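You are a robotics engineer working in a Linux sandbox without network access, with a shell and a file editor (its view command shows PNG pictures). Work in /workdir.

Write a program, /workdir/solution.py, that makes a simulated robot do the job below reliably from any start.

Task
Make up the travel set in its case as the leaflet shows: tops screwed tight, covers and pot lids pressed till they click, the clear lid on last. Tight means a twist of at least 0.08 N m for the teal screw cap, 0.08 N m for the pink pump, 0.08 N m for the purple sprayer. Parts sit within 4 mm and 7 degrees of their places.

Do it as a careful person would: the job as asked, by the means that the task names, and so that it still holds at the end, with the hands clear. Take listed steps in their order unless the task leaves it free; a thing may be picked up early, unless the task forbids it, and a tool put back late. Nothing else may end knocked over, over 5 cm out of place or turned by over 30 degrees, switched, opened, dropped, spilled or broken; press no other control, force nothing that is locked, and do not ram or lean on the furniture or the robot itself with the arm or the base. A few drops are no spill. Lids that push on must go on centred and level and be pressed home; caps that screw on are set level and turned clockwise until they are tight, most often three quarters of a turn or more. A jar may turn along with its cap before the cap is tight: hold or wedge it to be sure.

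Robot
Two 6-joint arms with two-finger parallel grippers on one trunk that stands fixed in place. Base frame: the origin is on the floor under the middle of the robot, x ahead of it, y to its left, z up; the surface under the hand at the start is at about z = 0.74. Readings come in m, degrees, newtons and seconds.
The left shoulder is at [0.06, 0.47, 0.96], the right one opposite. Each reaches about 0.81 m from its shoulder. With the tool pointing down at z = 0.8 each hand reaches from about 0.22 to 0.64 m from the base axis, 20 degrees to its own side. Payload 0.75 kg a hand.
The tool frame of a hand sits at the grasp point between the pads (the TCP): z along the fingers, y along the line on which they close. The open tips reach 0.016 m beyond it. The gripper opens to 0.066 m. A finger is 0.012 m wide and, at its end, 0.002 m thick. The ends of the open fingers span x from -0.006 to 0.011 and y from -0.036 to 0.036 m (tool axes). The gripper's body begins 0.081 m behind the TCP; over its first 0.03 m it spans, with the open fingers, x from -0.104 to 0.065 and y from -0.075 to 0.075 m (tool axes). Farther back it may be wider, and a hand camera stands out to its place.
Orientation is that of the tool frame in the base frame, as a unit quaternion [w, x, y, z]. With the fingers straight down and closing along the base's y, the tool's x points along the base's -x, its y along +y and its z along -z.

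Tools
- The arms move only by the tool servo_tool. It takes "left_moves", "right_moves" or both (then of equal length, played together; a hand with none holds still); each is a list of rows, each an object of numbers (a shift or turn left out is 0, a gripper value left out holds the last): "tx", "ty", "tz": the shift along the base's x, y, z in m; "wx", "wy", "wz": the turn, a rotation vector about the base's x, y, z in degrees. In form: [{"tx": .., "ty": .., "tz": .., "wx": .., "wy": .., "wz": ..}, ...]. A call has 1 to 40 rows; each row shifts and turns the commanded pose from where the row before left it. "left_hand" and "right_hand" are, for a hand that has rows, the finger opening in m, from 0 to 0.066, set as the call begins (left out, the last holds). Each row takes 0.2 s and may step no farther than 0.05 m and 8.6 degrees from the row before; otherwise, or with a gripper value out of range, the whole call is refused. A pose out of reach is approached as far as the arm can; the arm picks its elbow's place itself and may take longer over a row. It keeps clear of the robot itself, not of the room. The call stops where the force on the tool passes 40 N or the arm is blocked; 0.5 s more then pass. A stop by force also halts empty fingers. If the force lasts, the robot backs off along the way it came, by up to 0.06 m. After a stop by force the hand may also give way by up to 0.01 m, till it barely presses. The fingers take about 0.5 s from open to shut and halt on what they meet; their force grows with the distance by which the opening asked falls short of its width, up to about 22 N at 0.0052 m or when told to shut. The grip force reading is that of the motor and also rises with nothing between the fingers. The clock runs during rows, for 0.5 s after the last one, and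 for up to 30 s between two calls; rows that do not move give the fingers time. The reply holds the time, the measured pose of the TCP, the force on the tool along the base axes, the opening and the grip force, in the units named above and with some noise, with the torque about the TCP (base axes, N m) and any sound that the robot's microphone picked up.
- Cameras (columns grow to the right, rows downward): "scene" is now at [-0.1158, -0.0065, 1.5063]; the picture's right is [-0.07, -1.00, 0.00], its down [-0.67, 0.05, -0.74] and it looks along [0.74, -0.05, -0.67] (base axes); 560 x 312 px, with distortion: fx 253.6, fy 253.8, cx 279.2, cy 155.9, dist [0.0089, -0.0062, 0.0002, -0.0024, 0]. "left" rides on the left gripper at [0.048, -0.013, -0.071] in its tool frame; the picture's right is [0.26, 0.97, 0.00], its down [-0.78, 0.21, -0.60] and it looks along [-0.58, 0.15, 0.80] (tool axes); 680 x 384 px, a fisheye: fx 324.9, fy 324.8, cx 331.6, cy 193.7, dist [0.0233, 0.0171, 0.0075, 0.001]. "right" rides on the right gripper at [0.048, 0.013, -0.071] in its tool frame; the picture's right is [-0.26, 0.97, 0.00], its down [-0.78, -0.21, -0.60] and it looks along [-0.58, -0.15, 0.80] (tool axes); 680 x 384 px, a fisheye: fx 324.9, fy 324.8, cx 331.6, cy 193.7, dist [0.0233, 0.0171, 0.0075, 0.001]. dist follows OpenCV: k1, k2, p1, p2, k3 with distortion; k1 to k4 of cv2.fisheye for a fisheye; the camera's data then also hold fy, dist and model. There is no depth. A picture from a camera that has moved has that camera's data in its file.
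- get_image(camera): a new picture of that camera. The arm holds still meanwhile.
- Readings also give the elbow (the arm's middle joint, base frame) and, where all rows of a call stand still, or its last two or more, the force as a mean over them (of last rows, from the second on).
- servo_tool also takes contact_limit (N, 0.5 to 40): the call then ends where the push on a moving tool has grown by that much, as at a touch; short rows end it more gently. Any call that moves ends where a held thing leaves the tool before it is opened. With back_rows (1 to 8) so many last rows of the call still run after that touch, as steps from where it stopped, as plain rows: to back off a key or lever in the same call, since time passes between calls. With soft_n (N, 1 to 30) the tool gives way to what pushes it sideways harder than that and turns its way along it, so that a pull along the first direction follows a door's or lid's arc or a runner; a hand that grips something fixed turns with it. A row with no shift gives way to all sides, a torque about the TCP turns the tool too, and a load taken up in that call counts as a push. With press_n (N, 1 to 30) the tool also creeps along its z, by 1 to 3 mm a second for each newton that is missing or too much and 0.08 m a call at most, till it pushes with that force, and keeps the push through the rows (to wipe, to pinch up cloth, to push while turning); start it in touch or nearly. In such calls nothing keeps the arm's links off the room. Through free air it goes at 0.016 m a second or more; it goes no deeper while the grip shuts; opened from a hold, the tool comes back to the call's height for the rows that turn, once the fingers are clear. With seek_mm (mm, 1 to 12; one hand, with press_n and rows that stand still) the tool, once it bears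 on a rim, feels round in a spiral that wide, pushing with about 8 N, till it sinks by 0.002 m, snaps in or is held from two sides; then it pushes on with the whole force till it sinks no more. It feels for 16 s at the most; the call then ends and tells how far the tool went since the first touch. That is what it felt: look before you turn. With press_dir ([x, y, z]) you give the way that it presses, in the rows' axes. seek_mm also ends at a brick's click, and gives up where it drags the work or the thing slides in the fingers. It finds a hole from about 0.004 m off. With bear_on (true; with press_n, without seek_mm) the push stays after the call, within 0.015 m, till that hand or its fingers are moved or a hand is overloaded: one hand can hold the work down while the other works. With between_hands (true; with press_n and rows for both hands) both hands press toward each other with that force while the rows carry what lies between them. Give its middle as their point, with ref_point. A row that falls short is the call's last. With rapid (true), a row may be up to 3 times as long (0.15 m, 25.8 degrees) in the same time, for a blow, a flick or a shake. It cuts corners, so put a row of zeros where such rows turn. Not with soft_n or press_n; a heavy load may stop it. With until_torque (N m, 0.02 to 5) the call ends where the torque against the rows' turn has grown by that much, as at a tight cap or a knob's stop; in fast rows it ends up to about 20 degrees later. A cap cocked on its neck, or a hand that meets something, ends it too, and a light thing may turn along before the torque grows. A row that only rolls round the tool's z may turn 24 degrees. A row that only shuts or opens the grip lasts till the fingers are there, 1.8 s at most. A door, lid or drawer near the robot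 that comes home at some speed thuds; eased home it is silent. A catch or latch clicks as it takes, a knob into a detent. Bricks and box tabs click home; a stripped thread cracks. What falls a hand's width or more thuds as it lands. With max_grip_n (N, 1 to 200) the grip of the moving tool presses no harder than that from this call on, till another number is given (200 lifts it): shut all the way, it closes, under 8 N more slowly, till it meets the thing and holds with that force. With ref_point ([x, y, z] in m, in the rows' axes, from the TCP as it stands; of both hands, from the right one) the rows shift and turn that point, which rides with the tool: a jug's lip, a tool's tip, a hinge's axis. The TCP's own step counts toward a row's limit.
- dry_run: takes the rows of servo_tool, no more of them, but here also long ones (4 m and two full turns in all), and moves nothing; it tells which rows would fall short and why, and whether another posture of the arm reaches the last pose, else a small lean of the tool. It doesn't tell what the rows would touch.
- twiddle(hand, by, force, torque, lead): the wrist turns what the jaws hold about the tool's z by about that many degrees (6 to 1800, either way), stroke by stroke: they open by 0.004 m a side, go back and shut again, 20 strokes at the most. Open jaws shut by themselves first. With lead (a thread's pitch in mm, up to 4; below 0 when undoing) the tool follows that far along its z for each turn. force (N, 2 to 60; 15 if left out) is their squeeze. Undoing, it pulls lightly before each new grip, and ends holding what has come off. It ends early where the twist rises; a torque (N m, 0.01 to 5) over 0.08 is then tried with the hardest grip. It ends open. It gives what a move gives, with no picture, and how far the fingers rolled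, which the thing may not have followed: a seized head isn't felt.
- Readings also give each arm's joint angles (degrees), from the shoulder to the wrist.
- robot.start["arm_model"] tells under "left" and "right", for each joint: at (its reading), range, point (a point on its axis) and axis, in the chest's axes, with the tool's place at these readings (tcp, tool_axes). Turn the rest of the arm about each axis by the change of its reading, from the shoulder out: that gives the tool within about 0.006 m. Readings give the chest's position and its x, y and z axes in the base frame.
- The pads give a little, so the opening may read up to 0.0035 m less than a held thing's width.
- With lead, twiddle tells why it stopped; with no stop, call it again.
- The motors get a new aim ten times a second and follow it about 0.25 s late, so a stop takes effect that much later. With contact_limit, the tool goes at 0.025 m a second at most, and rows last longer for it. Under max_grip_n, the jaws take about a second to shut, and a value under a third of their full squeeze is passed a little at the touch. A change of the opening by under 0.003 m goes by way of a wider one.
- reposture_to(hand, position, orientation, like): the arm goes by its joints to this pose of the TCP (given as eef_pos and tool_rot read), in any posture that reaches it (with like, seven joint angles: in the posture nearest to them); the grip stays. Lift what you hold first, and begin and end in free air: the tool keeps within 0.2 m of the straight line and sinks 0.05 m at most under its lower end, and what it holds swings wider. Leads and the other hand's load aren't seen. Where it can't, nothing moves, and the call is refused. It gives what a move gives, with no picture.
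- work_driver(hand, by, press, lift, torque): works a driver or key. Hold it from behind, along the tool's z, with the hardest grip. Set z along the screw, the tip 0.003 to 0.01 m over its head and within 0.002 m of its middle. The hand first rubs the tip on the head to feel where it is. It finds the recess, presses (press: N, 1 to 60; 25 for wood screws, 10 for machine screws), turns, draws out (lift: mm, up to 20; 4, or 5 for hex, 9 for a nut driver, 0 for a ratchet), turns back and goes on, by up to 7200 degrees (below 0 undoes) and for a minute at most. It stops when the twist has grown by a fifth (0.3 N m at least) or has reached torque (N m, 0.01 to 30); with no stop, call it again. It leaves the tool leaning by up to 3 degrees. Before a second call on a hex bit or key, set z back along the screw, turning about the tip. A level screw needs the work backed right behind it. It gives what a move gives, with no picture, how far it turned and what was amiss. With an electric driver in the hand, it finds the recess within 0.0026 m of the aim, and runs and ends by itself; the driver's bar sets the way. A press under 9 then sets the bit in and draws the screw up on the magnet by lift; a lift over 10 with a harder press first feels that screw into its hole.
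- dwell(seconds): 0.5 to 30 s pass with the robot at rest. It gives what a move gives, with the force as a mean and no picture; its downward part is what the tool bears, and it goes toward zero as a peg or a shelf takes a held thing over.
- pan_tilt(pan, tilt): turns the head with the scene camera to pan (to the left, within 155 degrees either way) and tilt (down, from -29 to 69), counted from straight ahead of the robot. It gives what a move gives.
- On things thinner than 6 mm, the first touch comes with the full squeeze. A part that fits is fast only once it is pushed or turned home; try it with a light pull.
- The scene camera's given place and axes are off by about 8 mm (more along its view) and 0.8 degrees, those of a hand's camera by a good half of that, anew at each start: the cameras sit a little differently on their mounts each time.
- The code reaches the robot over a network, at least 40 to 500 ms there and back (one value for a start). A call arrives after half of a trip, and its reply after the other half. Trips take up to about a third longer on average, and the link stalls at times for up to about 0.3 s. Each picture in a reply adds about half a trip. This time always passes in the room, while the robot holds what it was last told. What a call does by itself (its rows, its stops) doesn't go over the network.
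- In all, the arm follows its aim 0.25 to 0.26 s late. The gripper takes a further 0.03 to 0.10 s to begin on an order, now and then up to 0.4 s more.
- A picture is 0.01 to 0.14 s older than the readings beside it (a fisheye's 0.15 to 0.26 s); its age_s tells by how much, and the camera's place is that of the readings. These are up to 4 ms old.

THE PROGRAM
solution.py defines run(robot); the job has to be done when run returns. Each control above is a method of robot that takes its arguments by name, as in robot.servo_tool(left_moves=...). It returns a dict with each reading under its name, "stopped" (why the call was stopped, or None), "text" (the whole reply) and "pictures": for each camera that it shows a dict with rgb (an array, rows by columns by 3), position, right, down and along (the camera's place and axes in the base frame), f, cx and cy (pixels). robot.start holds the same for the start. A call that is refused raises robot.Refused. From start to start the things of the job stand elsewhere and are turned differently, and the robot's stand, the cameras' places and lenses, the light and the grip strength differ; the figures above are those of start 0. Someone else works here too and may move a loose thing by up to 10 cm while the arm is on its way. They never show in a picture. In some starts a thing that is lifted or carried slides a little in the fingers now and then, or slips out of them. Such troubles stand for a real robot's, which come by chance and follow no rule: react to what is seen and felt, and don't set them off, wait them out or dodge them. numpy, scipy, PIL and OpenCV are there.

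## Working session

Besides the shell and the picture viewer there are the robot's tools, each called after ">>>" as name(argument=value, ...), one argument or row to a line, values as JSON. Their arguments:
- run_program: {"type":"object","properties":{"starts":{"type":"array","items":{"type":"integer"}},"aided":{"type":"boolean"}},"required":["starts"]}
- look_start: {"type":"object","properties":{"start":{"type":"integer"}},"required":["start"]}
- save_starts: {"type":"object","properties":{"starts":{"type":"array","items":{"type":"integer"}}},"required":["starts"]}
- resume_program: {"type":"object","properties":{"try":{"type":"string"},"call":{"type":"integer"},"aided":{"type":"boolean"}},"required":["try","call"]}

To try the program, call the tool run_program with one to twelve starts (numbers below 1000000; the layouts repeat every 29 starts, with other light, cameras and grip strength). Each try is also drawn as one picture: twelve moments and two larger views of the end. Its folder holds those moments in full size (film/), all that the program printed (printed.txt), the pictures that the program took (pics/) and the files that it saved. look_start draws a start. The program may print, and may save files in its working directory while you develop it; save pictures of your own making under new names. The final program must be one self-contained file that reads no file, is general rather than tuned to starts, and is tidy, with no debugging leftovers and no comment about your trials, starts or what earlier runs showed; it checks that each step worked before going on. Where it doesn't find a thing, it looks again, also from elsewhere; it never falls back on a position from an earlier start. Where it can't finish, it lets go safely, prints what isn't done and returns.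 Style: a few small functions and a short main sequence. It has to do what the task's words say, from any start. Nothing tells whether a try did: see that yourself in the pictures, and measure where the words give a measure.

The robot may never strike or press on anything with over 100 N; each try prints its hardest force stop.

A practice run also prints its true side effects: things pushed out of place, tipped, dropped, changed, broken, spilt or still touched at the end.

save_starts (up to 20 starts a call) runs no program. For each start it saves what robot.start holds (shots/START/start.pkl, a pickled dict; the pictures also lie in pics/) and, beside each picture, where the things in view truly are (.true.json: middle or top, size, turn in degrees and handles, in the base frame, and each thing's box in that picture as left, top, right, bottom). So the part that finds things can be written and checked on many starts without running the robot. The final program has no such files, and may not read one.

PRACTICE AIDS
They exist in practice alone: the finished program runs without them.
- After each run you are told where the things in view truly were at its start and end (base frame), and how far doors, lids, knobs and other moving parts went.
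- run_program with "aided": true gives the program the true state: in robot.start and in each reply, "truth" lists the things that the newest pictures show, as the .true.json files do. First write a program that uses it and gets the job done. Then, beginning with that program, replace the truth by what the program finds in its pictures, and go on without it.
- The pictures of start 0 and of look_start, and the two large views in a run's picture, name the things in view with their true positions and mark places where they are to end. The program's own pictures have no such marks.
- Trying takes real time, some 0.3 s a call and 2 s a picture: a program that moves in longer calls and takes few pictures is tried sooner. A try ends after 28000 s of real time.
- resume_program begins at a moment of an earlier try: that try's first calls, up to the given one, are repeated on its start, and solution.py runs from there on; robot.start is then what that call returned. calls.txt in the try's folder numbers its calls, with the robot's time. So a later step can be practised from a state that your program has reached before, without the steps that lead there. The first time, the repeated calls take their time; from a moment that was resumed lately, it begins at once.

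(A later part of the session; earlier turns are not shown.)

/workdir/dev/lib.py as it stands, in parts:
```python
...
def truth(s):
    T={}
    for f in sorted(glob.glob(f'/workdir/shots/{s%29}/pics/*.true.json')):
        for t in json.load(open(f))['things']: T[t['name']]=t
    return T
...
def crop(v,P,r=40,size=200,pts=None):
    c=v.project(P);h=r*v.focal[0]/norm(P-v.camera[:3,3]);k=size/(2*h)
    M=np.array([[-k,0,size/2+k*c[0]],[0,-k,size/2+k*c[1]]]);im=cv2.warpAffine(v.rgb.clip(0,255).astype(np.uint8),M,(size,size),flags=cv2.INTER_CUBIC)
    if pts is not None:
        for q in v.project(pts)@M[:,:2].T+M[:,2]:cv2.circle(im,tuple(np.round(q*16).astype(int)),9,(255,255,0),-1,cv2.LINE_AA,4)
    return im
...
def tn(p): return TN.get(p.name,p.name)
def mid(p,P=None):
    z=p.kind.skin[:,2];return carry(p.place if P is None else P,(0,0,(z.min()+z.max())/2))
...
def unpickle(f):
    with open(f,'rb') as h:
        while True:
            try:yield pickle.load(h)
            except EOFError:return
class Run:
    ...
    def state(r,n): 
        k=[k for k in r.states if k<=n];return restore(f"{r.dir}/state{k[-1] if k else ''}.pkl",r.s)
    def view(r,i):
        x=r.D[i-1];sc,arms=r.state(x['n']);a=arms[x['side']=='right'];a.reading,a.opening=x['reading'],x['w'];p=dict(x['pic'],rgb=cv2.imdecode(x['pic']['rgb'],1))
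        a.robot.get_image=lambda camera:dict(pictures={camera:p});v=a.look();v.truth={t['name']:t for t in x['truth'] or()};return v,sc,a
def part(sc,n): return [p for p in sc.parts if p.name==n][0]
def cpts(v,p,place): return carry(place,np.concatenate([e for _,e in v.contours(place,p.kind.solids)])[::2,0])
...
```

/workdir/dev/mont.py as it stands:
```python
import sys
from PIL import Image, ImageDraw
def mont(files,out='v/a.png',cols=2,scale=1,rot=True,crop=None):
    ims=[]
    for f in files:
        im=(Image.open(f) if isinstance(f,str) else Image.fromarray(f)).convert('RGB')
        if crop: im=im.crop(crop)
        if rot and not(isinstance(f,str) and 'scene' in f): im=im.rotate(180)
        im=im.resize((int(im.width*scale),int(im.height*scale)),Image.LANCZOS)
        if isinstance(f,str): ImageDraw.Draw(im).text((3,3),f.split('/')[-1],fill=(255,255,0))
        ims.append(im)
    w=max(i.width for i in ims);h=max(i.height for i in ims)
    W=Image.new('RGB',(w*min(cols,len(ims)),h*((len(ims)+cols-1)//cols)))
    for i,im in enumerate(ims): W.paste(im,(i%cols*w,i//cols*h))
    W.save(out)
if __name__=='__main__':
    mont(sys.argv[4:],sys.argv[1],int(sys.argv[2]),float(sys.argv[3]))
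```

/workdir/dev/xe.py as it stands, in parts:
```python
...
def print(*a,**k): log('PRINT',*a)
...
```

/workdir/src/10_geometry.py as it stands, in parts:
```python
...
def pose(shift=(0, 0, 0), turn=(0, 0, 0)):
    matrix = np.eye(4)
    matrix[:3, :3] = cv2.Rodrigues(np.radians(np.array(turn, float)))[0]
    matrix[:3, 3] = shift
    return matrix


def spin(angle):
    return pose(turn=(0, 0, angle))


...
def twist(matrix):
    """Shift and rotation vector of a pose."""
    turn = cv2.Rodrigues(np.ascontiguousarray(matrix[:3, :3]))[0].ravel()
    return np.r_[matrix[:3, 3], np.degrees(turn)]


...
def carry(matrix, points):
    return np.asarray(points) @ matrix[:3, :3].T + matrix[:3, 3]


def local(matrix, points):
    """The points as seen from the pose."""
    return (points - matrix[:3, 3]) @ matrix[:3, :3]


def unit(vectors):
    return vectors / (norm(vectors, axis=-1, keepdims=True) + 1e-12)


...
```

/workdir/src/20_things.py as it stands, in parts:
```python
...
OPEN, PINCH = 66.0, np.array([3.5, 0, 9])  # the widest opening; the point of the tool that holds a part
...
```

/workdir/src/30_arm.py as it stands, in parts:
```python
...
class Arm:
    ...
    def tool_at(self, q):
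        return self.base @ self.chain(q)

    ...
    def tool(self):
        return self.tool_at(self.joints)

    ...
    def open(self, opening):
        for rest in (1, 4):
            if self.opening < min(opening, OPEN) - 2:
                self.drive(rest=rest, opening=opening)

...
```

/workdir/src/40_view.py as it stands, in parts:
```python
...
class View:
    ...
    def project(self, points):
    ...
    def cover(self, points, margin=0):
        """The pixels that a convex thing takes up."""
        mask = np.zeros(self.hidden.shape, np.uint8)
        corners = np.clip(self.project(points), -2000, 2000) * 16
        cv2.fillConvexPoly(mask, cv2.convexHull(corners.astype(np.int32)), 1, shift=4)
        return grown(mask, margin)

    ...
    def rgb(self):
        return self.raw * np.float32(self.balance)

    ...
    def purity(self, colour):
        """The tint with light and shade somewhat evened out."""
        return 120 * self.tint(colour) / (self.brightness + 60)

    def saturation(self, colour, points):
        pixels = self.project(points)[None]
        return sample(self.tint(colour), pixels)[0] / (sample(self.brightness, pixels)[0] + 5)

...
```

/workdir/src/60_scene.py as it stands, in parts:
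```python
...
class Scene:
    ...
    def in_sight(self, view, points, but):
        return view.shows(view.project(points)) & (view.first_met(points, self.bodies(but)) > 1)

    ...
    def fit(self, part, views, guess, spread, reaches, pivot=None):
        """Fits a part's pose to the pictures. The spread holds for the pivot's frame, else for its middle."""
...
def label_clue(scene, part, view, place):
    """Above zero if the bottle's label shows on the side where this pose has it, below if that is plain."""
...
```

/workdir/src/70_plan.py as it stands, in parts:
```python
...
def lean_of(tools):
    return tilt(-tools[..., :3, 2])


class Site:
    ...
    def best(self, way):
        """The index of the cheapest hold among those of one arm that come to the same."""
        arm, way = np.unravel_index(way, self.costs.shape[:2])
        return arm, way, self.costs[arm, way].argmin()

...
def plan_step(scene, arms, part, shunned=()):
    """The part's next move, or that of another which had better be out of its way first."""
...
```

```bash
cd /workdir && L(){ CAP=60000 dev/lg ${4:-130} "$1" | awk -v a=$2 -v b=$3 '$1>=a && $1<=b'; }; echo 'L(){ CAP=90000 /workdir/dev/lg ${4:-130} "$1" | awk -v a=$2 -v b=$3 '"'"'$1>=a && $1<=b'"'"'; }; L "$@"' > dev/L; chmod +x dev/L; L 040_start11 262 330; echo; L 040_start10 715 750; echo; L 040_start6 1085 1112; echo;  L 040_start6 175 270; echo; grep -A9 "pick purple bottle" runs/040_start14/log.txt | sed -E 's/ +/ /g' | cut -c1-130
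```

```text
265 check_hold #57 [-0.2 0.1 0.4 0 -0.1 0] 1.00/34 w23.7 ERR [-0.2 -0.1 -0.8] t0/1
265 sight_seat [-0.3 0 0.1 0.1 0 -0.4] 0.99/162 0.85/57
267 check_hold #58 [0.1 0.1 0.2 0 0 0] 1.00/23 w23.7 ERR [-0.3 0.6 -1] t0/1
267 sight_seat [-0.6 -0.1 0 0.1 0 -0.4] 0.99/159 0.82/50
282 sink True [-0.5 0.5 5.3 0.7 0.2 0.2]
282 path -1.1,0.7,3.6 -0.9,0.6,3.3 -0.5,0.4,3.3 -1.0,0.4,0.5 0.1,-0.0,0.4 1.4,-1.0,0.5 1.6,-1.1,0.3 0.2,0.5,-1.3 0.0,0.6,-1.6 0.8,
287 onseat teal screw cap #59 1.00/29 [0.8 -0.4 5.5 0.1 0 0]
287 == teal screw cap call 215
289 sight_seat [0.8 0.1 -0.1 0 0 -0.3] 1.00/181 0.80/51
293 recover 
296 find_case_again 
297 PRINT A setback with the teal screw cap: the teal screw cap does not screw on.
297 == teal screw cap call 224
300 sight_seat [0.5 0.5 -0.1 0 0 -0.5] 1.00/180 0.82/53
314 stroke [-1.8 1.9 -1.3 1 0.6 -162.2] w24.8
322 sight_seat [0.2 0.2 0.2 0.1 0 0.1] 0.98/156 0.75/46

716 stroke [-0.6 0.8 -4.5 -0.7 0.6 -101.8] w24.7
723 sight_seat [3.3 -1.6 0 0.1 0.1 -1.5] 0.99/69 0.98/47
729 !! stopped in row 3 (left hand): the torque grew by the amount asked; the commanded pose is now the measured one
729 stroke [-1.3 1.1 1.3 -0.3 -0.4 -13.2] w24.3
733 sight_seat [3.5 -1.4 -0.2 0.2 0.1 -1.6] 0.99/71 0.94/46
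738 recover 
740 find_case_again 
744 PRINT A setback with the pink pump: the pink pump does not screw on.
744 == pink pump call 454
748 sight_seat [0.8 -0.3 0 0 0.1 0.2] 1.00/66 1.00/48

1086 stroke [2 -0.9 -0.2 0.1 0.1 -89.8] w24.5
1092 sight_seat [2.4 2.3 0.2 0.1 0.2 0.4] 0.96/155 0.81/46
1096 !! stopped in row 3 (right hand): the torque grew by the amount asked; the commanded pose is now the measured one
1096 stroke [-1 0.8 5 0.2 0 -7.4] w24.7
1099 sight_seat [1.9 3.1 -0.1 0 0.1 0.6] 0.96/160 0.76/45
1103 recover 
1105 find_case_again 
1110 PRINT A setback with the purple sprayer: the purple sprayer does not screw on.
1110 == purple sprayer call 764

176 sink True [0.1 -0.8 -0.5 -0.4 -0.1 0.1]
176 path 0.9,-0.2,3.6 -0.5,0.9,2.6 0.7,-0.0,2.3 1.0,-0.4,2.3 0.9,-0.3,2.1 -0.5,0.6,-0.7 -0.7,0.6,-0.8 0.4,-0.2,-0.7 0.7,-0.5,-0.8 
181 onseat teal bottle #41 1.00/78 [0.2 -0.3 -3.4 -0.2 -0.7 0.6]
181 == pink bottle call 114
181 pick pink bottle L50 a-90 l0>0 c21 @323,5,t90
190 refit #43 [0.2 -0.3 0 0 0 -0.3] 0.99/163 ERR [1.1 -0.3 0.4] t90/90
191 refit #44 [0.2 -0.1 0 0 0 0] 1.00/163 ERR [1.2 -0.3 0.4] t90/90
196 set_down 
203 check_hold #45 [0.4 0.2 -0.3 0.1 0.6 0.1] 0.99/134 w33.8 ERR [0.7 0.3 -0.7] t89/90
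210 == pink bottle call 132
210 pick pink bottle L50 a-50 l40>50 c14
218 refit #47 [0.2 0.8 0.2 1 -0.2 0.6] 1.00/137 ERR [1.1 0.3 1.2] t89/90
220 refit #48 [-0.5 -0.4 -0.1 -0.5 1 -0.1] 1.00/135 ERR [0.7 -0.1 0.4] t90/90
232 check_hold #49 [8 0.2 7.8 0 8.3 -0.1] 0.58/52 w33.8 ERR [4.4 -0.2 0.4] t8/1
232 sight_seat [0.2 0.3 0.2 0 0 0] 0.98/121
234 check_hold #50 [4.7 -0.1 2.2 0.1 4.5 0.2] 0.73/61 w33.8 ERR [5.3 -0.7 1.6] t4/7
234 sight_seat [0.1 0 0.1 0 0 0] 0.92/154
248 sink False [2.1 0.4 24.4 -0.3 0.5 -0.3]
248 path -0.0,-2.3,5.0 -0.3,0.6,2.7 0.1,-0.1,2.4 0.4,-1.0,2.1 0.8,-0.4,1.1 -0.2,0.5,-0.8 -0.1,0.5,-0.8 0.2,0.6,-0.8 1.0,0.5,-0.9 2
251 check_hold #51 [0.3 -0.1 -0.4 0 0.1 0.2] 0.79/68 w33.8 ERR [5.6 0 1.4] t0/11
251 sight_seat [0 0 0 0 0 -0.1] 0.90/145
252 check_hold #52 [0 -0.1 -0.2 0 -0.1 0.2] 0.74/55 w33.8 ERR [5.3 0 1] t0/11
252 sight_seat [0.1 0.3 0.1 0 0.1 0] 1.00/163
267 sink False [1.5 -0.1 25.4 -0.1 -0.3 -0.8]
267 path 0.9,-0.7,4.4 -0.9,1.4,2.1 -0.9,1.4,2.1 -0.3,-0.7,1.7 0.2,-1.0,1.2 0.0,-0.8,0.7 0.0,-0.2,-0.4 0.2,-0.1,-0.4 0.7,0.1,-0.4 1
270 check_hold #53 [0 0 0 0 0 0.1] 0.77/58 w33.8 ERR [5.4 -0.1 1.7] t0/11
270 sight_seat [-0.1 0.2 -0.1 0.1 0 -0.1] 0.89/142

279 pick purple bottle L0 a91 l42>42 c39 @364,15,t90
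292 refit #56 [-0.5 -0.1 0.2 0.2 -0.9 -0.3] 0.99/153 ERR [ 0.3 0.2 -0.1] t90/90
295 refit #57 [ 0.1 0.1 0. -0.1 0.2 0.1] 1.00/149 ERR [ 0.3 0.3 -0.1] t90/90
303 set_down 
310 check_hold #58 [-0.7 0.6 -1.9 0.3 0.5 -0.2] 0.76/85 w34.1 ERR [-0.8 -0.8 0.5] t91/90
318 == purple bottle call 185
318 pick purple bottle R77 a90 l14>30 c28 @394,-324,t90
347 refit #60 [ 1.4 0.4 1. 0.7 -2.3 -1.6] 1.00/92 ERR [ 0.5 -0.9 0.5] t92/90
349 refit #61 [ 0.1 0.3 -0.4 -0.6 0.5 0.2] 1.00/91 ERR [ 0.5 -0.8 0.2] t92/90
356 set_down 
361 check_hold #62 [-0.2 0.7 1.5 -0.1 -0.2 0.3] 1.00/58 w15.7 ERR [ 0. -0.1 0.2] t90/89
369 == purple bottle call 205
369 pick purple bottle R50 a50 l40>50 c10
377 refit #64 [-0.6 0.4 -2.4 -0.2 0.5 -1.4] 1.00/126 ERR [ 0.1 -0.5 0.4] t90/90
379 refit #65 [-0.3 -0.2 0. -0. -0. -0. ] 0.97/127 ERR [-0.1 -0.7 0.4] t90/90
391 check_hold #66 [-1.6 -0.1 1.4 0. -1. 0.1] 0.97/112 w33.8 ERR [0.7 1.3 0.4] t1/1
391 sight_seat [ 0.2 -0.6 -0.1 0.1 -0. -0.1] 1.00/131
393 check_hold #67 [-0.3 -0. 0.4 0. -0. 0.1] 0.93/109 w33.8 ERR [0.1 1.4 0.3] t0/1
393 sight_seat [ 0.2 -0.6 0. 0. -0. -0.1] 1.00/165
413 sink True [-1.1 0.2 0.7 -0.8 -0.7 0.3]
413 path 2.0,0.3,4.5 1.0,-0.1,3.5 -1.8,-0.7,0.8 -1.2,0.1,1.5 -1.2,-0.1,0.7 0.3,0.1,-0.2 0.5,0.6,-0.7 0.8,1.0,-1.2 0.1,1.5,-1.1 -0.
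419 onseat purple bottle #68 0.95/108 [-0.7 0.4 -0.8 0.2 0.2 -0.4]
```

```bash
cd /workdir && sed -n 217,223p runs/040_start11/calls.txt | cut -c1-220; cat > /tmp/t.py <<'E'
exec(open('dev/lib.py').read())
r=Run('040_start14');sc,_=r.state(0);p=part(sc,'purple bottle');ims=[];print(p.place.round(2))
V=[r.view(i)[0] for i in range(1,58)];tot=np.zeros(4)
for i,v in enumerate(V,1):
    c=np.array([label_clue(sc,p,v,p.place@spin(90*k)) for k in range(4)])
    if c.any():
        print(i,r.D[i-1]['n'],c,end='; ');ims.append(crop(v,mid(p),55,160,carry(p.place,[(17.4,0,45)])))
ims=ims[-18:];ims+=[ims[0]*0]*(-len(ims)%6)
cv2.imwrite('v/a.png',np.vstack([np.hstack(ims[k:k+6]) for k in range(0,len(ims),6)])[...,::-1])
E
python /tmp/t.py
```

```text
217 289.3 s get_image
218 290.8 s servo_tool
219 291.9 s servo_tool
220 293.3 s servo_tool
221 294.2 s servo_tool
222 295.6 s servo_tool
223 297.4 s servo_tool
[[ -0.71  -0.7   -0.1  321.83]
 [ -0.07  -0.07   0.99 434.56]
 [ -0.7    0.71   0.   762.61]
 [  0.     0.     0.     1.  ]]
31 70 [ 0.   0.  -0.5  0. ]; 32 72 [ 0.   0.  -0.5  0. ]; 35 78 [ 0.  -0.5 -0.5  0. ]; 36 80 [ 0.  -0.5 -0.5  0. ]; 37 82 [ 0.  -0.5 -0.5  0. ]; 38 84 [ 0.  -0.5  0.   0. ]; 39 86 [ 0.  -0.5 -0.5  0. ]; 40 88 [ 0.   0.  -0.5  0. ]; 50 133 [ 0.  -0.5  0.   0. ]; 55 167 [ 0.  -0.5  0.   0. ]; 56 169 [ 0.   0.  -0.5  0. ]; 57 171 [ 0.   0.  -0.5  0. ]; 
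```

View /workdir/v/a.png

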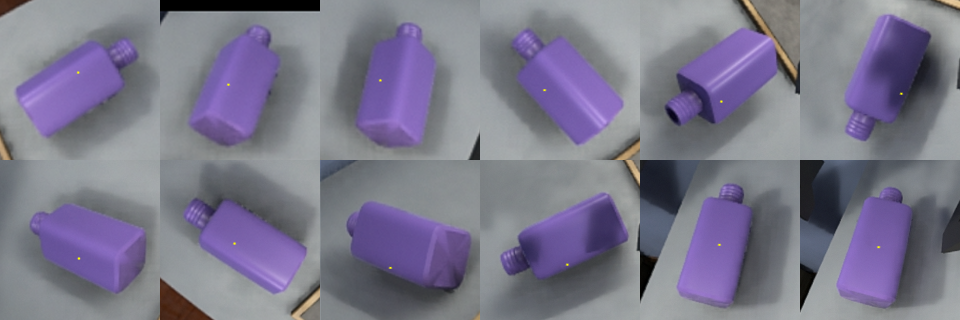

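```bash
cd /workdir && cat dev/k2.py; cat > /tmp/t.py <<'E'
exec(open('dev/lib.py').read())
for pat,n,name,t0,t1 in(('040_start11',215,'teal screw cap',287,305),('040_start10',400,'pink pump',728,740),('040_start6',720,'purple sprayer',1095,1105)):
    r=Run(pat);sc,arms=r.state(n);p=part(sc,name)
    for d in unpickle(r.dir+'/drives.pkl'):
        if t0<=d['t']<=t1:
            a=arms[d['side']=='right'];T=a.tool_at(d['reading']+a.offsets);k=d['calls'][-1] if d['calls'] else {}
            print(f"{d['t']:.1f}",d['by'][:2],(carry(T,PINCH)-p.place[:3,3]).round(1),round(lean_of(T)),{x:y for x,y in k.items() if 'moves' not in x})
    print([(x['n'],round(x['w'],1)) for x in r.D if abs(x['n']-(n+5 if n==215 else n+45))<12])
E
python /tmp/t.py
```

```text
exec(open('dev/lib.py').read())
np.set_printoptions(precision=1,suppress=True,linewidth=170)
d=sorted(glob.glob(f'runs/{sys.argv[1]}'))[-1];s=int(d.split('start')[1]);sc,arms=restore(sorted(glob.glob(d+'/state*.pkl'))[0],s);t0,t1=map(float,sys.argv[2:4])
for x in unpickle(d+'/drives.pkl'):
    if t0<=x['t']<=t1:
        a=arms[x['side']=='right'];G=a.tool_at(x['goal']+a.offsets);T=a.tool_at(x['reading']+a.offsets)
        by=[b for b in x['by'] if b not in('move','mv','g','glide')][0]
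        print(re.sub(r' +',' ',f"{x['t']:.0f} {by} at {T[:3,3]} e {difference(T,G)[:3]} dq {np.round(100*(x['reading']-x['goal'])).astype(int)} tr {x['trail']}"))
287.3 ['move', 'mv'] [-0.2 -0.1 76.7] 0 {'left_hand': 0.066}
289.2 ['move', 'mv'] [ 1.  -2.  65.5] 1 {'left_hand': 0.066}
290.8 ['move', 'mv'] [-1.2  2.1  3.7] 1 {'left_hand': 0.042}
291.9 ['shut_on', 'screw'] [-1.   2.7  2. ] 1 {'max_grip_n': 16, 'left_hand': 0.0}
293.3 ['shut_on', 'screw'] [-0.8  2.7  2. ] 1 {'max_grip_n': 16, 'left_hand': 0.0}
294.2 ['open', 'recover'] [-0.8  2.8  1.9] 1 {'left_hand': 0.0469}
295.6 ['move', 'mv'] [-3.4  5.3 44.8] 1 {}
297.4 ['move', 'mv'] [-70.2 -46.9 121.3] 27 {'left_hand': 0.066}
300.2 ['move', 'mv'] [-2.3 -1.8 58.3] 1 {'left_hand': 0.066}
301.7 ['move', 'mv'] [ 0.5 -1.  15.1] 0 {'left_hand': 0.042}
302.6 ['move', 'mv'] [-0.3 -0.3 14.2] 0 {}
303.6 ['move', 'mv'] [-0.3  0.1 13.7] 0 {}
[(215, 65.7), (217, 65.7), (224, 65.6), (226, 65.6)]
729.4 ['move', 'mv'] [ 1.8 -0.2 13.4] 30 {'until_torque': 0.1}
730.4 ['move', 'mv'] [ 3.6 -1.5 12.1] 29 {}
731.5 ['open', 'screw'] [ 4.  -2.4  9.1] 29 {'left_hand': 0.042}
733.3 ['move', 'mv'] [ 2.9 -1.8  6.7] 29 {}
734.7 ['move', 'mv'] [ 2.7 -0.2 -1.6] 29 {'left_hand': 0.042}
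736.0 ['shut_on', 'screw'] [ 2.4  0.  -1.2] 30 {'max_grip_n': 16, 'left_hand': 0.0}
737.6 ['shut_on', 'screw'] [ 2.4 -0.  -1.1] 30 {'max_grip_n': 16, 'left_hand': 0.0}
738.8 ['open', 'recover'] [ 2.2 -0.7 -1.1] 29 {'left_hand': 0.046799999999999994}
[(439, 41.8), (447, 42.7), (454, 65.9), (456, 65.9)]
1095.0 ['shut_on', 'screw'] [ 2.5  1.9 15. ] 40 {'max_grip_n': 16, 'right_hand': 0.0}
1096.2 ['move', 'mv'] [ 1.5  2.8 20. ] 40 {'until_torque': 0.1}
1097.0 ['move', 'mv'] [ 1.9  2.9 14.6] 40 {}
1098.0 ['open', 'screw'] [0.2 2.3 5.7] 40 {'right_hand': 0.042}
1099.4 ['move', 'mv'] [ 1.4  1.3 -1.4] 40 {}
1100.4 ['move', 'mv'] [ 2.1  0.2 -1.8] 39 {'right_hand': 0.042}
1101.8 ['shut_on', 'screw'] [ 1.9  0.2 -1.5] 39 {'max_grip_n': 16, 'right_hand': 0.0}
1103.2 ['shut_on', 'screw'] [ 2.   0.3 -1.3] 39 {'max_grip_n': 16, 'right_hand': 0.0}
1104.2 ['open', 'recover'] [ 1.7  0.3 -1.3] 39 {'right_hand': 0.046200000000000005}
[(757, 42.1), (764, 66.1), (766, 66.1)]
```

```bash
cd /workdir && cat > /tmp/t.py <<'E'
exec(open('dev/lib.py').read())
for pat in('040_start10','040_start6','040_start12'):
    r=Run(pat);sc,arms=r.state(0);D=list(unpickle(r.dir+'/drives.pkl'))
    for i,d in enumerate(D):
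        if d['stopped'] and 'torque' in d['stopped']:
            a=arms[d['side']=='right'];z=lambda q:a.tool_at(q+a.offsets)[2,3];z0=z(D[i-1]['reading']);o=[]
            for e in D[i-1:i+7]:
                rows=[x for c in e['calls'] for x in c[a.side+'_moves']] if e['side']==d['side'] else []
                by=[b for b in e['by'] if b not in('move','mv','g')][0]
                o.append(f"{by[:4]}{len(rows)}:{1000*sum(x['tz'] for x in rows):+.1f} a{z(e['aim'])-z0:.1f} r{z(e['reading'])-z0:.1f}")
            print(' | '.join(o))
E
python /tmp/t.py
```

```text
shut1:+0.0 a14.6 r0.0 | scre24:-7.1 a13.2 r-1.4 | scre1:-0.2 a13.0 r-1.0 | open1:+0.0 a13.0 r-1.5 | scre26:+2.2 a14.6 r4.0 | glid1:-3.2 a14.6 r2.2 | glid1:-1.7 a12.9 r1.3 | shut1:+0.0 a12.9 r-0.2
shut1:+0.0 a13.1 r0.0 | scre9:+6.1 a15.0 r1.9 | rele1:+15.4 a30.4 r5.8 | open1:+0.0 a30.4 r6.6 | glid3:+27.5 a57.9 r28.4 | glid5:+27.8 a85.7 r56.0 | trav12:+65.7 a151.8 r130.3 | trav7:-129.3 a24.6 r16.4
shut1:+0.0 a24.8 r0.0 | scre17:-14.6 a26.1 r1.3 | scre1:-9.2 a16.9 r-0.0 | open1:+0.0 a16.9 r-3.1 | scre5:+1.1 a18.0 r-5.4 | glid1:+7.1 a17.8 r-13.7 | shut1:+0.0 a17.8 r-13.4 | shut4:+0.0 a17.8 r-13.3
shut1:+0.0 a24.2 r0.0 | scre16:-13.8 a26.4 r2.2 | scre1:-8.4 a17.9 r-0.3 | open1:+0.0 a17.9 r-0.4 | scre5:-1.0 a16.9 r-6.4 | glid1:+22.3 a32.0 r1.5 | sett2:-8.3 a23.7 r4.4 | glid1:-5.2 a18.5 r-0.9
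shut1:+0.0 a17.7 r0.0 | scre9:+1.0 a17.7 r0.1 | rele1:+13.1 a30.9 r9.4 | open1:+0.0 a30.9 r10.7 | glid3:+25.1 a56.0 r26.6 | glid5:+25.1 a81.1 r52.5 | trav13:+70.4 a151.9 r127.2 | trav13:+45.3 a197.9 r194.0
shut1:+0.0 a15.2 r0.0 | scre21:+2.5 a14.8 r-0.4 | scre1:-0.5 a14.3 r0.4 | open1:+0.0 a14.3 r1.5 | scre18:-7.4 a15.2 r3.6 | glid1:-3.0 a15.2 r3.2 | glid1:+12.0 a27.1 r-3.2 | glid1:-12.3 a14.8 r-0.6
shut1:+0.0 a15.5 r0.0 | scre9:+7.8 a18.6 r3.1 | rele1:+14.3 a32.8 r8.0 | open1:+0.0 a32.8 r8.7 | glid3:+25.2 a58.1 r29.7 | glid5:+25.3 a83.5 r56.1 | trav17:+68.9 a142.0 r114.4 | trav11:-129.4 a21.5 r9.5
shut1:+0.0 a15.5 r0.0 | scre27:-6.4 a15.0 r-0.5 | scre1:-2.6 a12.4 r-0.5 | open1:+0.0 a12.4 r-0.4 | scre16:+4.9 a15.5 r2.4 | glid1:-0.4 a15.4 r2.4 | sett2:+6.6 a22.0 r2.4 | shut1:+0.0 a22.0 r2.5
shut1:+0.0 a19.5 r0.0 | scre9:-0.9 a19.6 r0.0 | rele1:+7.1 a26.7 r1.3 | open1:+0.0 a26.7 r1.9 | glid3:+32.0 a58.8 r24.9 | glid4:+28.0 a86.9 r54.1 | trav10:+49.9 a138.9 r114.3 | trav11:+63.9 a197.7 r191.3
shut1:+0.0 a14.8 r0.0 | scre23:-7.7 a16.6 r1.8 | scre1:-0.8 a15.7 r2.1 | open1:+0.0 a15.7 r1.7 | scre9:+0.4 a14.8 r1.6 | glid1:+13.4 a29.2 r0.2 | sett2:-7.7 a21.4 r3.6 | glid1:+4.2 a25.6 r-2.1
shut1:+0.0 a28.5 r0.0 | scre9:-8.8 a29.6 r1.0 | rele1:+0.4 a30.0 r3.2 | open1:+0.0 a30.0 r3.5 | glid3:+28.3 a58.4 r16.3 | glid5:+26.9 a85.3 r42.3 | trav12:+55.3 a142.5 r109.5 | trav9:-75.0 a55.6 r47.8
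shut1:+0.0 a31.8 r0.0 | scre15:-23.2 a36.8 r5.0 | scre1:-15.4 a21.4 r-0.3 | open1:+0.0 a21.4 r-9.3 | scre4:-4.9 a16.0 r-16.3 | glid1:+14.9 a15.5 r-16.7 | shut1:+0.0 a15.5 r-16.4 | shut4:+0.0 a15.5 r-16.2
shut1:+0.0 a30.6 r0.0 | scre15:-30.9 a33.7 r3.1 | scre1:-14.2 a19.4 r-1.3 | open1:+0.0 a19.4 r-0.9 | scre4:-4.3 a14.6 r-14.1 | glid1:+27.1 a30.2 r-3.0 | glid1:+0.4 a30.7 r-1.4 | glid1:-16.2 a14.2 r-2.4
shut1:+0.0 a24.6 r0.0 | scre9:-2.5 a24.9 r0.3 | rele1:+7.4 a32.4 r2.0 | open1:+0.0 a32.4 r2.1 | glid3:+22.2 a54.3 r20.5 | glid4:+21.9 a76.1 r43.7 | trav20:+72.3 a150.8 r111.9 | trav27:+55.2 a200.1 r192.3
shut1:+0.0 a14.5 r0.0 | scre26:-6.7 a13.7 r-0.9 | scre1:-1.2 a12.4 r0.2 | open1:+0.0 a12.4 r1.3 | scre19:-0.8 a14.5 r2.8 | glid1:-2.0 a14.6 r-1.4 | glid1:+15.7 a30.3 r-1.5 | glid1:-12.8 a17.6 r5.6
shut1:+0.0 a13.9 r0.0 | scre26:-13.3 a15.8 r1.9 | scre1:+0.2 a15.9 r1.5 | open1:+0.0 a15.9 r2.0 | scre6:-6.2 a10.6 r-3.2 | glid1:+14.2 a24.9 r-3.4 | sett2:-7.5 a17.5 r-0.4 | glid1:+1.7 a19.2 r-5.3
shut1:+0.0 a19.0 r0.0 | scre9:-0.3 a21.5 r2.4 | rele1:+9.7 a31.0 r9.6 | open1:+0.0 a31.0 r9.7 | glid3:+29.6 a60.6 r24.2 | glid5:+25.7 a86.3 r50.8 | trav12:+57.7 a142.1 r113.9 | trav13:+57.4 a197.6 r190.7
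shut1:+0.0 a25.1 r0.0 | scre18:-14.8 a22.8 r-2.4 | scre1:-10.0 a12.8 r-2.5 | open1:+0.0 a12.8 r-4.5 | scre17:+3.8 a17.7 r-4.0 | glid1:+21.2 a32.6 r1.0 | shut1:+0.0 a32.6 r1.7 | scre9:-8.1 a32.0 r1.1
shut1:+0.0 a30.9 r0.0 | scre9:-8.1 a30.3 r-0.6 | rele1:-1.0 a29.3 r1.7 | open1:+0.0 a29.3 r3.1 | glid3:+24.9 a54.3 r15.3 | glid4:+25.0 a79.4 r41.2 | trav12:+64.0 a143.8 r108.3 | trav13:+64.1 a197.6 r192.2
shut1:+0.0 a30.0 r0.0 | scre20:-19.2 a29.2 r-0.8 | scre1:-14.8 a14.5 r-1.0 | open1:+0.0 a14.5 r-1.2 | scre23:-0.6 a15.3 r-11.2 | glid1:+10.8 a14.9 r-0.2 | sett2:+6.7 a21.6 r-1.0 | sett2:-0.4 a21.2 r-1.3
shut1:+0.0 a31.0 r0.0 | scre9:-8.1 a30.7 r-0.3 | rele1:-1.5 a29.2 r1.8 | open1:+0.0 a29.2 r0.3 | glid3:+25.2 a54.4 r14.2 | glid4:+25.4 a79.7 r40.0 | trav17:+71.7 a150.2 r109.8 | trav33:-120.7 a16.5 r8.3
```

```bash
cd /workdir && cat > /tmp/t.py <<'E'
exec(open('dev/lib.py').read())
r=Run('040_start6');sc,arms=r.state(132);p=part(sc,'pink bottle');t=plan_step(sc,arms,p);held=inv(t.hold);ims=[]
for i in (49,50,51):
    v,_,a=r.view(i);print(i,v.truth[tn(p)]['tilt'])
    for sp in (1,3):
      for reaches in ((4, 3, 3), (9, 5, 3, 3), (18, 10, 6, 3, 3)):
        f=sc.fit(p,[v],a.tool@held,(sp,.3,sp,.3,2,.3),reaches,a.tool@pose(PINCH));print('  ',sp,reaches[0],round(f.share,2),f.count,twist(pose(-PINCH)@inv(a.tool)@f.place@t.hold@pose(PINCH)).round(1))
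    im=v.rgb.clip(0,255).astype(np.uint8).copy()
    for q in v.project(cpts(v,p,a.tool@held)):cv2.circle(im,tuple(q.round().astype(int)),1,(255,255,0),-1)
    ims.append(im[40:384,150:520])
cv2.imwrite('v/a.png',np.hstack(ims)[...,::-1])
E
python /tmp/t.py
```

```text
49 1
   1 4 0.38 37 [0.4 0.1 1.  0.  2.4 0.1]
   1 9 0.43 42 [ 1.3  0.1  2.1  0.1  4.8 -0. ]
   1 18 0.58 52 [ 2.7  0.1  2.4 -0.   8.3 -0.1]
   3 4 0.4 39 [0.3 0.2 1.6 0.1 2.5 0.1]
   3 9 0.47 47 [1.2 0.3 3.1 0.2 5.  0. ]
   3 18 0.67 62 [ 2.4  0.3  3.5 -0.   8.2 -0.1]
50 7
   1 4 0.45 44 [0.5 0.1 0.7 0.  2.5 0.1]
   1 9 0.45 44 [0.5 0.1 0.7 0.  2.5 0.1]
   1 18 0.45 43 [ 1.7  0.2  2.3  0.2  5.6 -0. ]
   3 4 0.45 44 [0.4 0.1 0.9 0.  2.4 0.1]
   3 9 0.45 44 [0.4 0.1 0.9 0.  2.4 0.1]
   3 18 0.64 58 [2.6 0.2 3.2 0.  8.5 0.1]
51 11
   1 4 0.55 54 [0.4 0.2 1.1 0.  1.9 0.1]
   1 9 0.55 54 [0.4 0.2 1.1 0.  1.9 0.1]
   1 18 0.55 53 [0.4 0.2 1.2 0.  1.9 0.1]
   3 4 0.54 53 [0.2 0.3 1.7 0.1 1.8 0.1]
   3 9 0.55 56 [0.2 0.3 1.6 0.1 1.8 0.1]
   3 18 0.55 55 [0.2 0.3 1.7 0.1 1.7 0.1]
```

View /workdir/v/a.png

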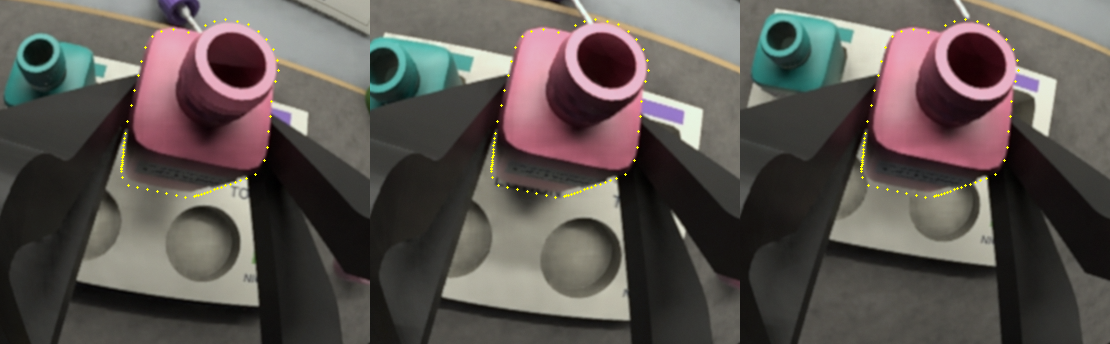

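```bash
cd /workdir && cat > /tmp/t2.py <<'E'
exec(open('dev/lib.py').read())
r=Run('040_start12');best=[]
for i in range(60,120,2):
    v,sc,a=r.view(i);p=sc.parts[0];e=local(p.place@pose((17.4,0,45)),v.eye)
    if sc.in_sight(v,carry(p.place,[(17.4,0,45)]),[p])[0]:best.append((unit(e)[0]/norm(e),i))
v,sc,a=r.view(max(best)[1]);p=sc.parts[0];P=sc.fit(p,[v],p.place,(2,2,1,1,1,1),(6,3,3)).place
g=np.mgrid[17.4:18:1,-18:18.1:1,26:66:1].squeeze().transpose(1,2,0);S=v.saturation('teal',carry(P,g.reshape(-1,3))).reshape(37,40)
print((np.median(S[:,12:26],axis=1)*10).astype(int),(np.median(S[10:27],axis=0)*10).astype(int))
r=Run('040_start6');sc,arms=r.state(132);p=part(sc,'pink bottle');t=plan_step(sc,arms,p);held=inv(t.hold)
for i in (49,50,51):
  for mask in (0,1):
    v,_,a=r.view(i);F=[]
    if mask:v.hidden|=v.cover(carry(a.tool@held,[(17.4,y,z) for y in(-13,13) for z in(30,58)]),8)
    for x,z in itertools.product((0,-3,3),repeat=2):
        f=sc.fit(p,[v],a.tool@pose((x,0,z))@held,(1,.3,1,.3,2,.3),(4,3,3),a.tool@pose(PINCH));F.append((round(f.share,2),f.count,twist(pose(-PINCH)@inv(a.tool)@f.place@t.hold@pose(PINCH))[::2].round(1).tolist()))
    print(i,mask,sorted(F)[::-1][:3])
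E
python /tmp/t2.py
```

```text
[0 0 0 0 0 0 0 0 0 0 0 0 0 0 0 0 0 0 0 0 0 0 0 0 0 0 0 0 0 0 0 0 0 0 0 0 0] [0 0 0 0 0 0 0 0 0 0 0 0 0 0 0 0 0 0 0 0 0 0 0 0 0 0 0 0 0 0 0 0 0 0 0 0 0 0 0 0]
49 0 [(0.38, 38, [0.2, 2.2, 2.6]), (0.38, 37, [0.4, 1.0, 2.4]), (0.34, 33, [0.7, -0.5, 2.4])]
49 1 [(0.62, 36, [0.4, 2.3, 3.4]), (0.61, 33, [0.6, 0.8, 3.0]), (0.52, 28, [0.4, -1.0, 1.4])]
50 0 [(0.46, 44, [0.8, -0.7, 2.5]), (0.45, 44, [0.5, 0.7, 2.5]), (0.45, 44, [0.1, 1.8, 2.1])]
50 1 [(0.64, 37, [0.5, 2.2, 3.2]), (0.63, 34, [0.7, 0.8, 3.0]), (0.52, 28, [0.6, -1.1, 1.8])]
51 0 [(0.57, 56, [-0.0, 2.3, 1.6]), (0.55, 54, [0.4, 1.1, 1.9]), (0.52, 50, [0.9, -0.3, 2.4])]
51 1 [(0.63, 37, [0.5, 2.5, 2.9]), (0.61, 34, [0.7, 0.9, 2.7]), (0.41, 24, [1.7, -2.3, 3.0])]
```

```bash
cd /workdir && cat > /tmp/t2.py <<'E'
exec(open('dev/lib.py').read())
r=Run('040_start6');sc,arms=r.state(132);p=part(sc,'pink bottle');t=plan_step(sc,arms,p);held=inv(t.hold);ims=[]
for i in (49,51):
  for mode in range(3):
    v,_,a=r.view(i);F=[];im=[v.purity('pink'),v.purity('pink')-.3*v.whiteness,v.rgb/2][mode];v.purity=lambda c:im
    v.hidden|=v.cover(carry(a.tool@held,[(17.4,y,z) for y in(-13,13) for z in(40,58)]),6)
    for reaches in ((4, 3, 3), (9, 5, 3, 3), (18, 10, 6, 3, 3)):
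        f=sc.fit(p,[v],a.tool@held,(1,.3,1,.3,2,.3),reaches,a.tool@pose(PINCH));F.append((round(f.share,2),f.count,twist(pose(-PINCH)@inv(a.tool)@f.place@t.hold@pose(PINCH))[::2].round(1).tolist()))
    print(i,mode,F)
    if i==49 and mode!=1:
        im=cv2.resize((np.dstack([im*5]*3) if mode==0 else v.rgb*1.3).clip(0,255).astype(np.uint8),None,fx=2.5,fy=2.5)
        for q in v.project(cpts(v,p,f.place)):cv2.circle(im,tuple((q*2.5+.75).round().astype(int)),1,(255,255,0),-1)
        ims.append(im[130:630,630:1130])
cv2.imwrite('v/a.png',np.hstack(ims)[...,::-1])
E
python /tmp/t2.py; for d in runs/03[358]* runs/040*; do awk '/pick .* bottle/{s=$5" "$6; on=1} /pick/&&!/bottle/{on=0} on&&/check_hold/{match($0,/[01]\.[0-9]+\/[0-9]+/); printf "%s:%s ", s, substr($0,RSTART,RLENGTH); on=0}' $d/log.txt; done | tr ' ' '\n' | paste - - | sed 's/[LR]//' | sort -k1,1 -k2,2V | tr '\n\t' '  '
```

```text
49 0 [(0.47, 34, [0.4, 0.6, 2.3]), (0.47, 34, [0.4, 0.6, 2.3]), (0.47, 34, [0.4, 0.6, 2.3])]
49 1 [(0.84, 65, [0.5, 0.4, 2.1]), (0.75, 57, [-1.0, 0.2, 3.5]), (0.75, 56, [-1.0, 0.3, 3.5])]
49 2 [(0.91, 69, [0.2, 0.7, 1.9]), (0.77, 59, [-1.0, 0.2, 3.3]), (0.77, 59, [-1.1, 0.2, 3.3])]
51 0 [(0.62, 45, [0.5, 0.7, 2.2]), (0.62, 45, [0.5, 0.7, 2.2]), (0.66, 48, [0.5, 0.7, 2.2])]
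51 1 [(0.91, 68, [0.8, 0.4, 1.9]), (0.76, 58, [-0.9, 0.0, 3.6]), (0.78, 59, [-0.9, -0.0, 3.6])]
51 2 [(0.95, 71, [0.2, 0.7, 2.0]), (0.76, 54, [-1.1, 0.5, 3.2]), (0.74, 54, [-1.1, 0.3, 3.4])]
0 a91:0.76/85 50 a0:0.66/75 50 a0:0.70/78 50 a0:0.83/91 50 a0:0.84/94 50 a0:0.86/91 50 a0:0.86/92 50 a0:0.88/98 50 a0:0.88/99 50 a0:0.88/99 50 a0:0.96/106 50 a0:0.96/107 50 a0:0.97/107 50 a0:0.97/108 50 a0:0.97/109 50 a0:1.00/109 50 a10:0.88/102 50 a10:0.88/103 50 a10:0.91/109 50 a10:0.96/111 50 a10:0.97/114 50 a10:0.98/121 50 a20:0.91/102 50 a20:0.91/111 50 a20:0.98/119 50 a20:0.98/122 50 a20:0.99/124 50 a30:0.93/115 50 a30:0.94/109 50 a30:0.94/111 50 a30:0.96/110 50 a30:0.96/113 50 a30:0.97/114 50 a30:0.97/117 50 a30:0.97/119 50 a30:0.98/126 50 a30:1.00/103 50 a40:0.95/105 50 a50:0.87/93 50 a50:0.93/99 50 a50:0.97/112 50 a60:0.95/84 50 a60:0.99/107 50 a90:0.99/70 50 a90:1.00/70 50 a120:0.96/67 50 a-10:0.71/68 50 a-10:0.73/77 50 a-10:0.80/82 50 a-10:0.83/86 50 a-10:0.85/89 50 a-10:0.96/99 50 a-10:1.00/104 50 a-10:1.00/105 50 a-10:1.00/105 50 a-10:1.00/106 50 a-10:1.00/106 50 a-20:0.87/39 50 a-20:0.91/31 50 a-20:1.00/35 50 a-20:1.00/36 50 a-20:1.00/42 50 a-20:1.00/95 50 a-20:1.00/96 50 a-30:0.86/37 50 a-30:0.93/38 50 a-30:0.93/39 50 a-30:0.93/39 50 a-30:0.93/40 50 a-30:0.95/40 50 a-30:1.00/41 50 a-40:0.98/96 50 a-40:1.00/33 50 a-50:0.58/52 50 a-50:0.81/80 50 a-80:1.00/122 50 a-90:0.99/134 77 a30:0.93/79 77 a90:1.00/58 
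```

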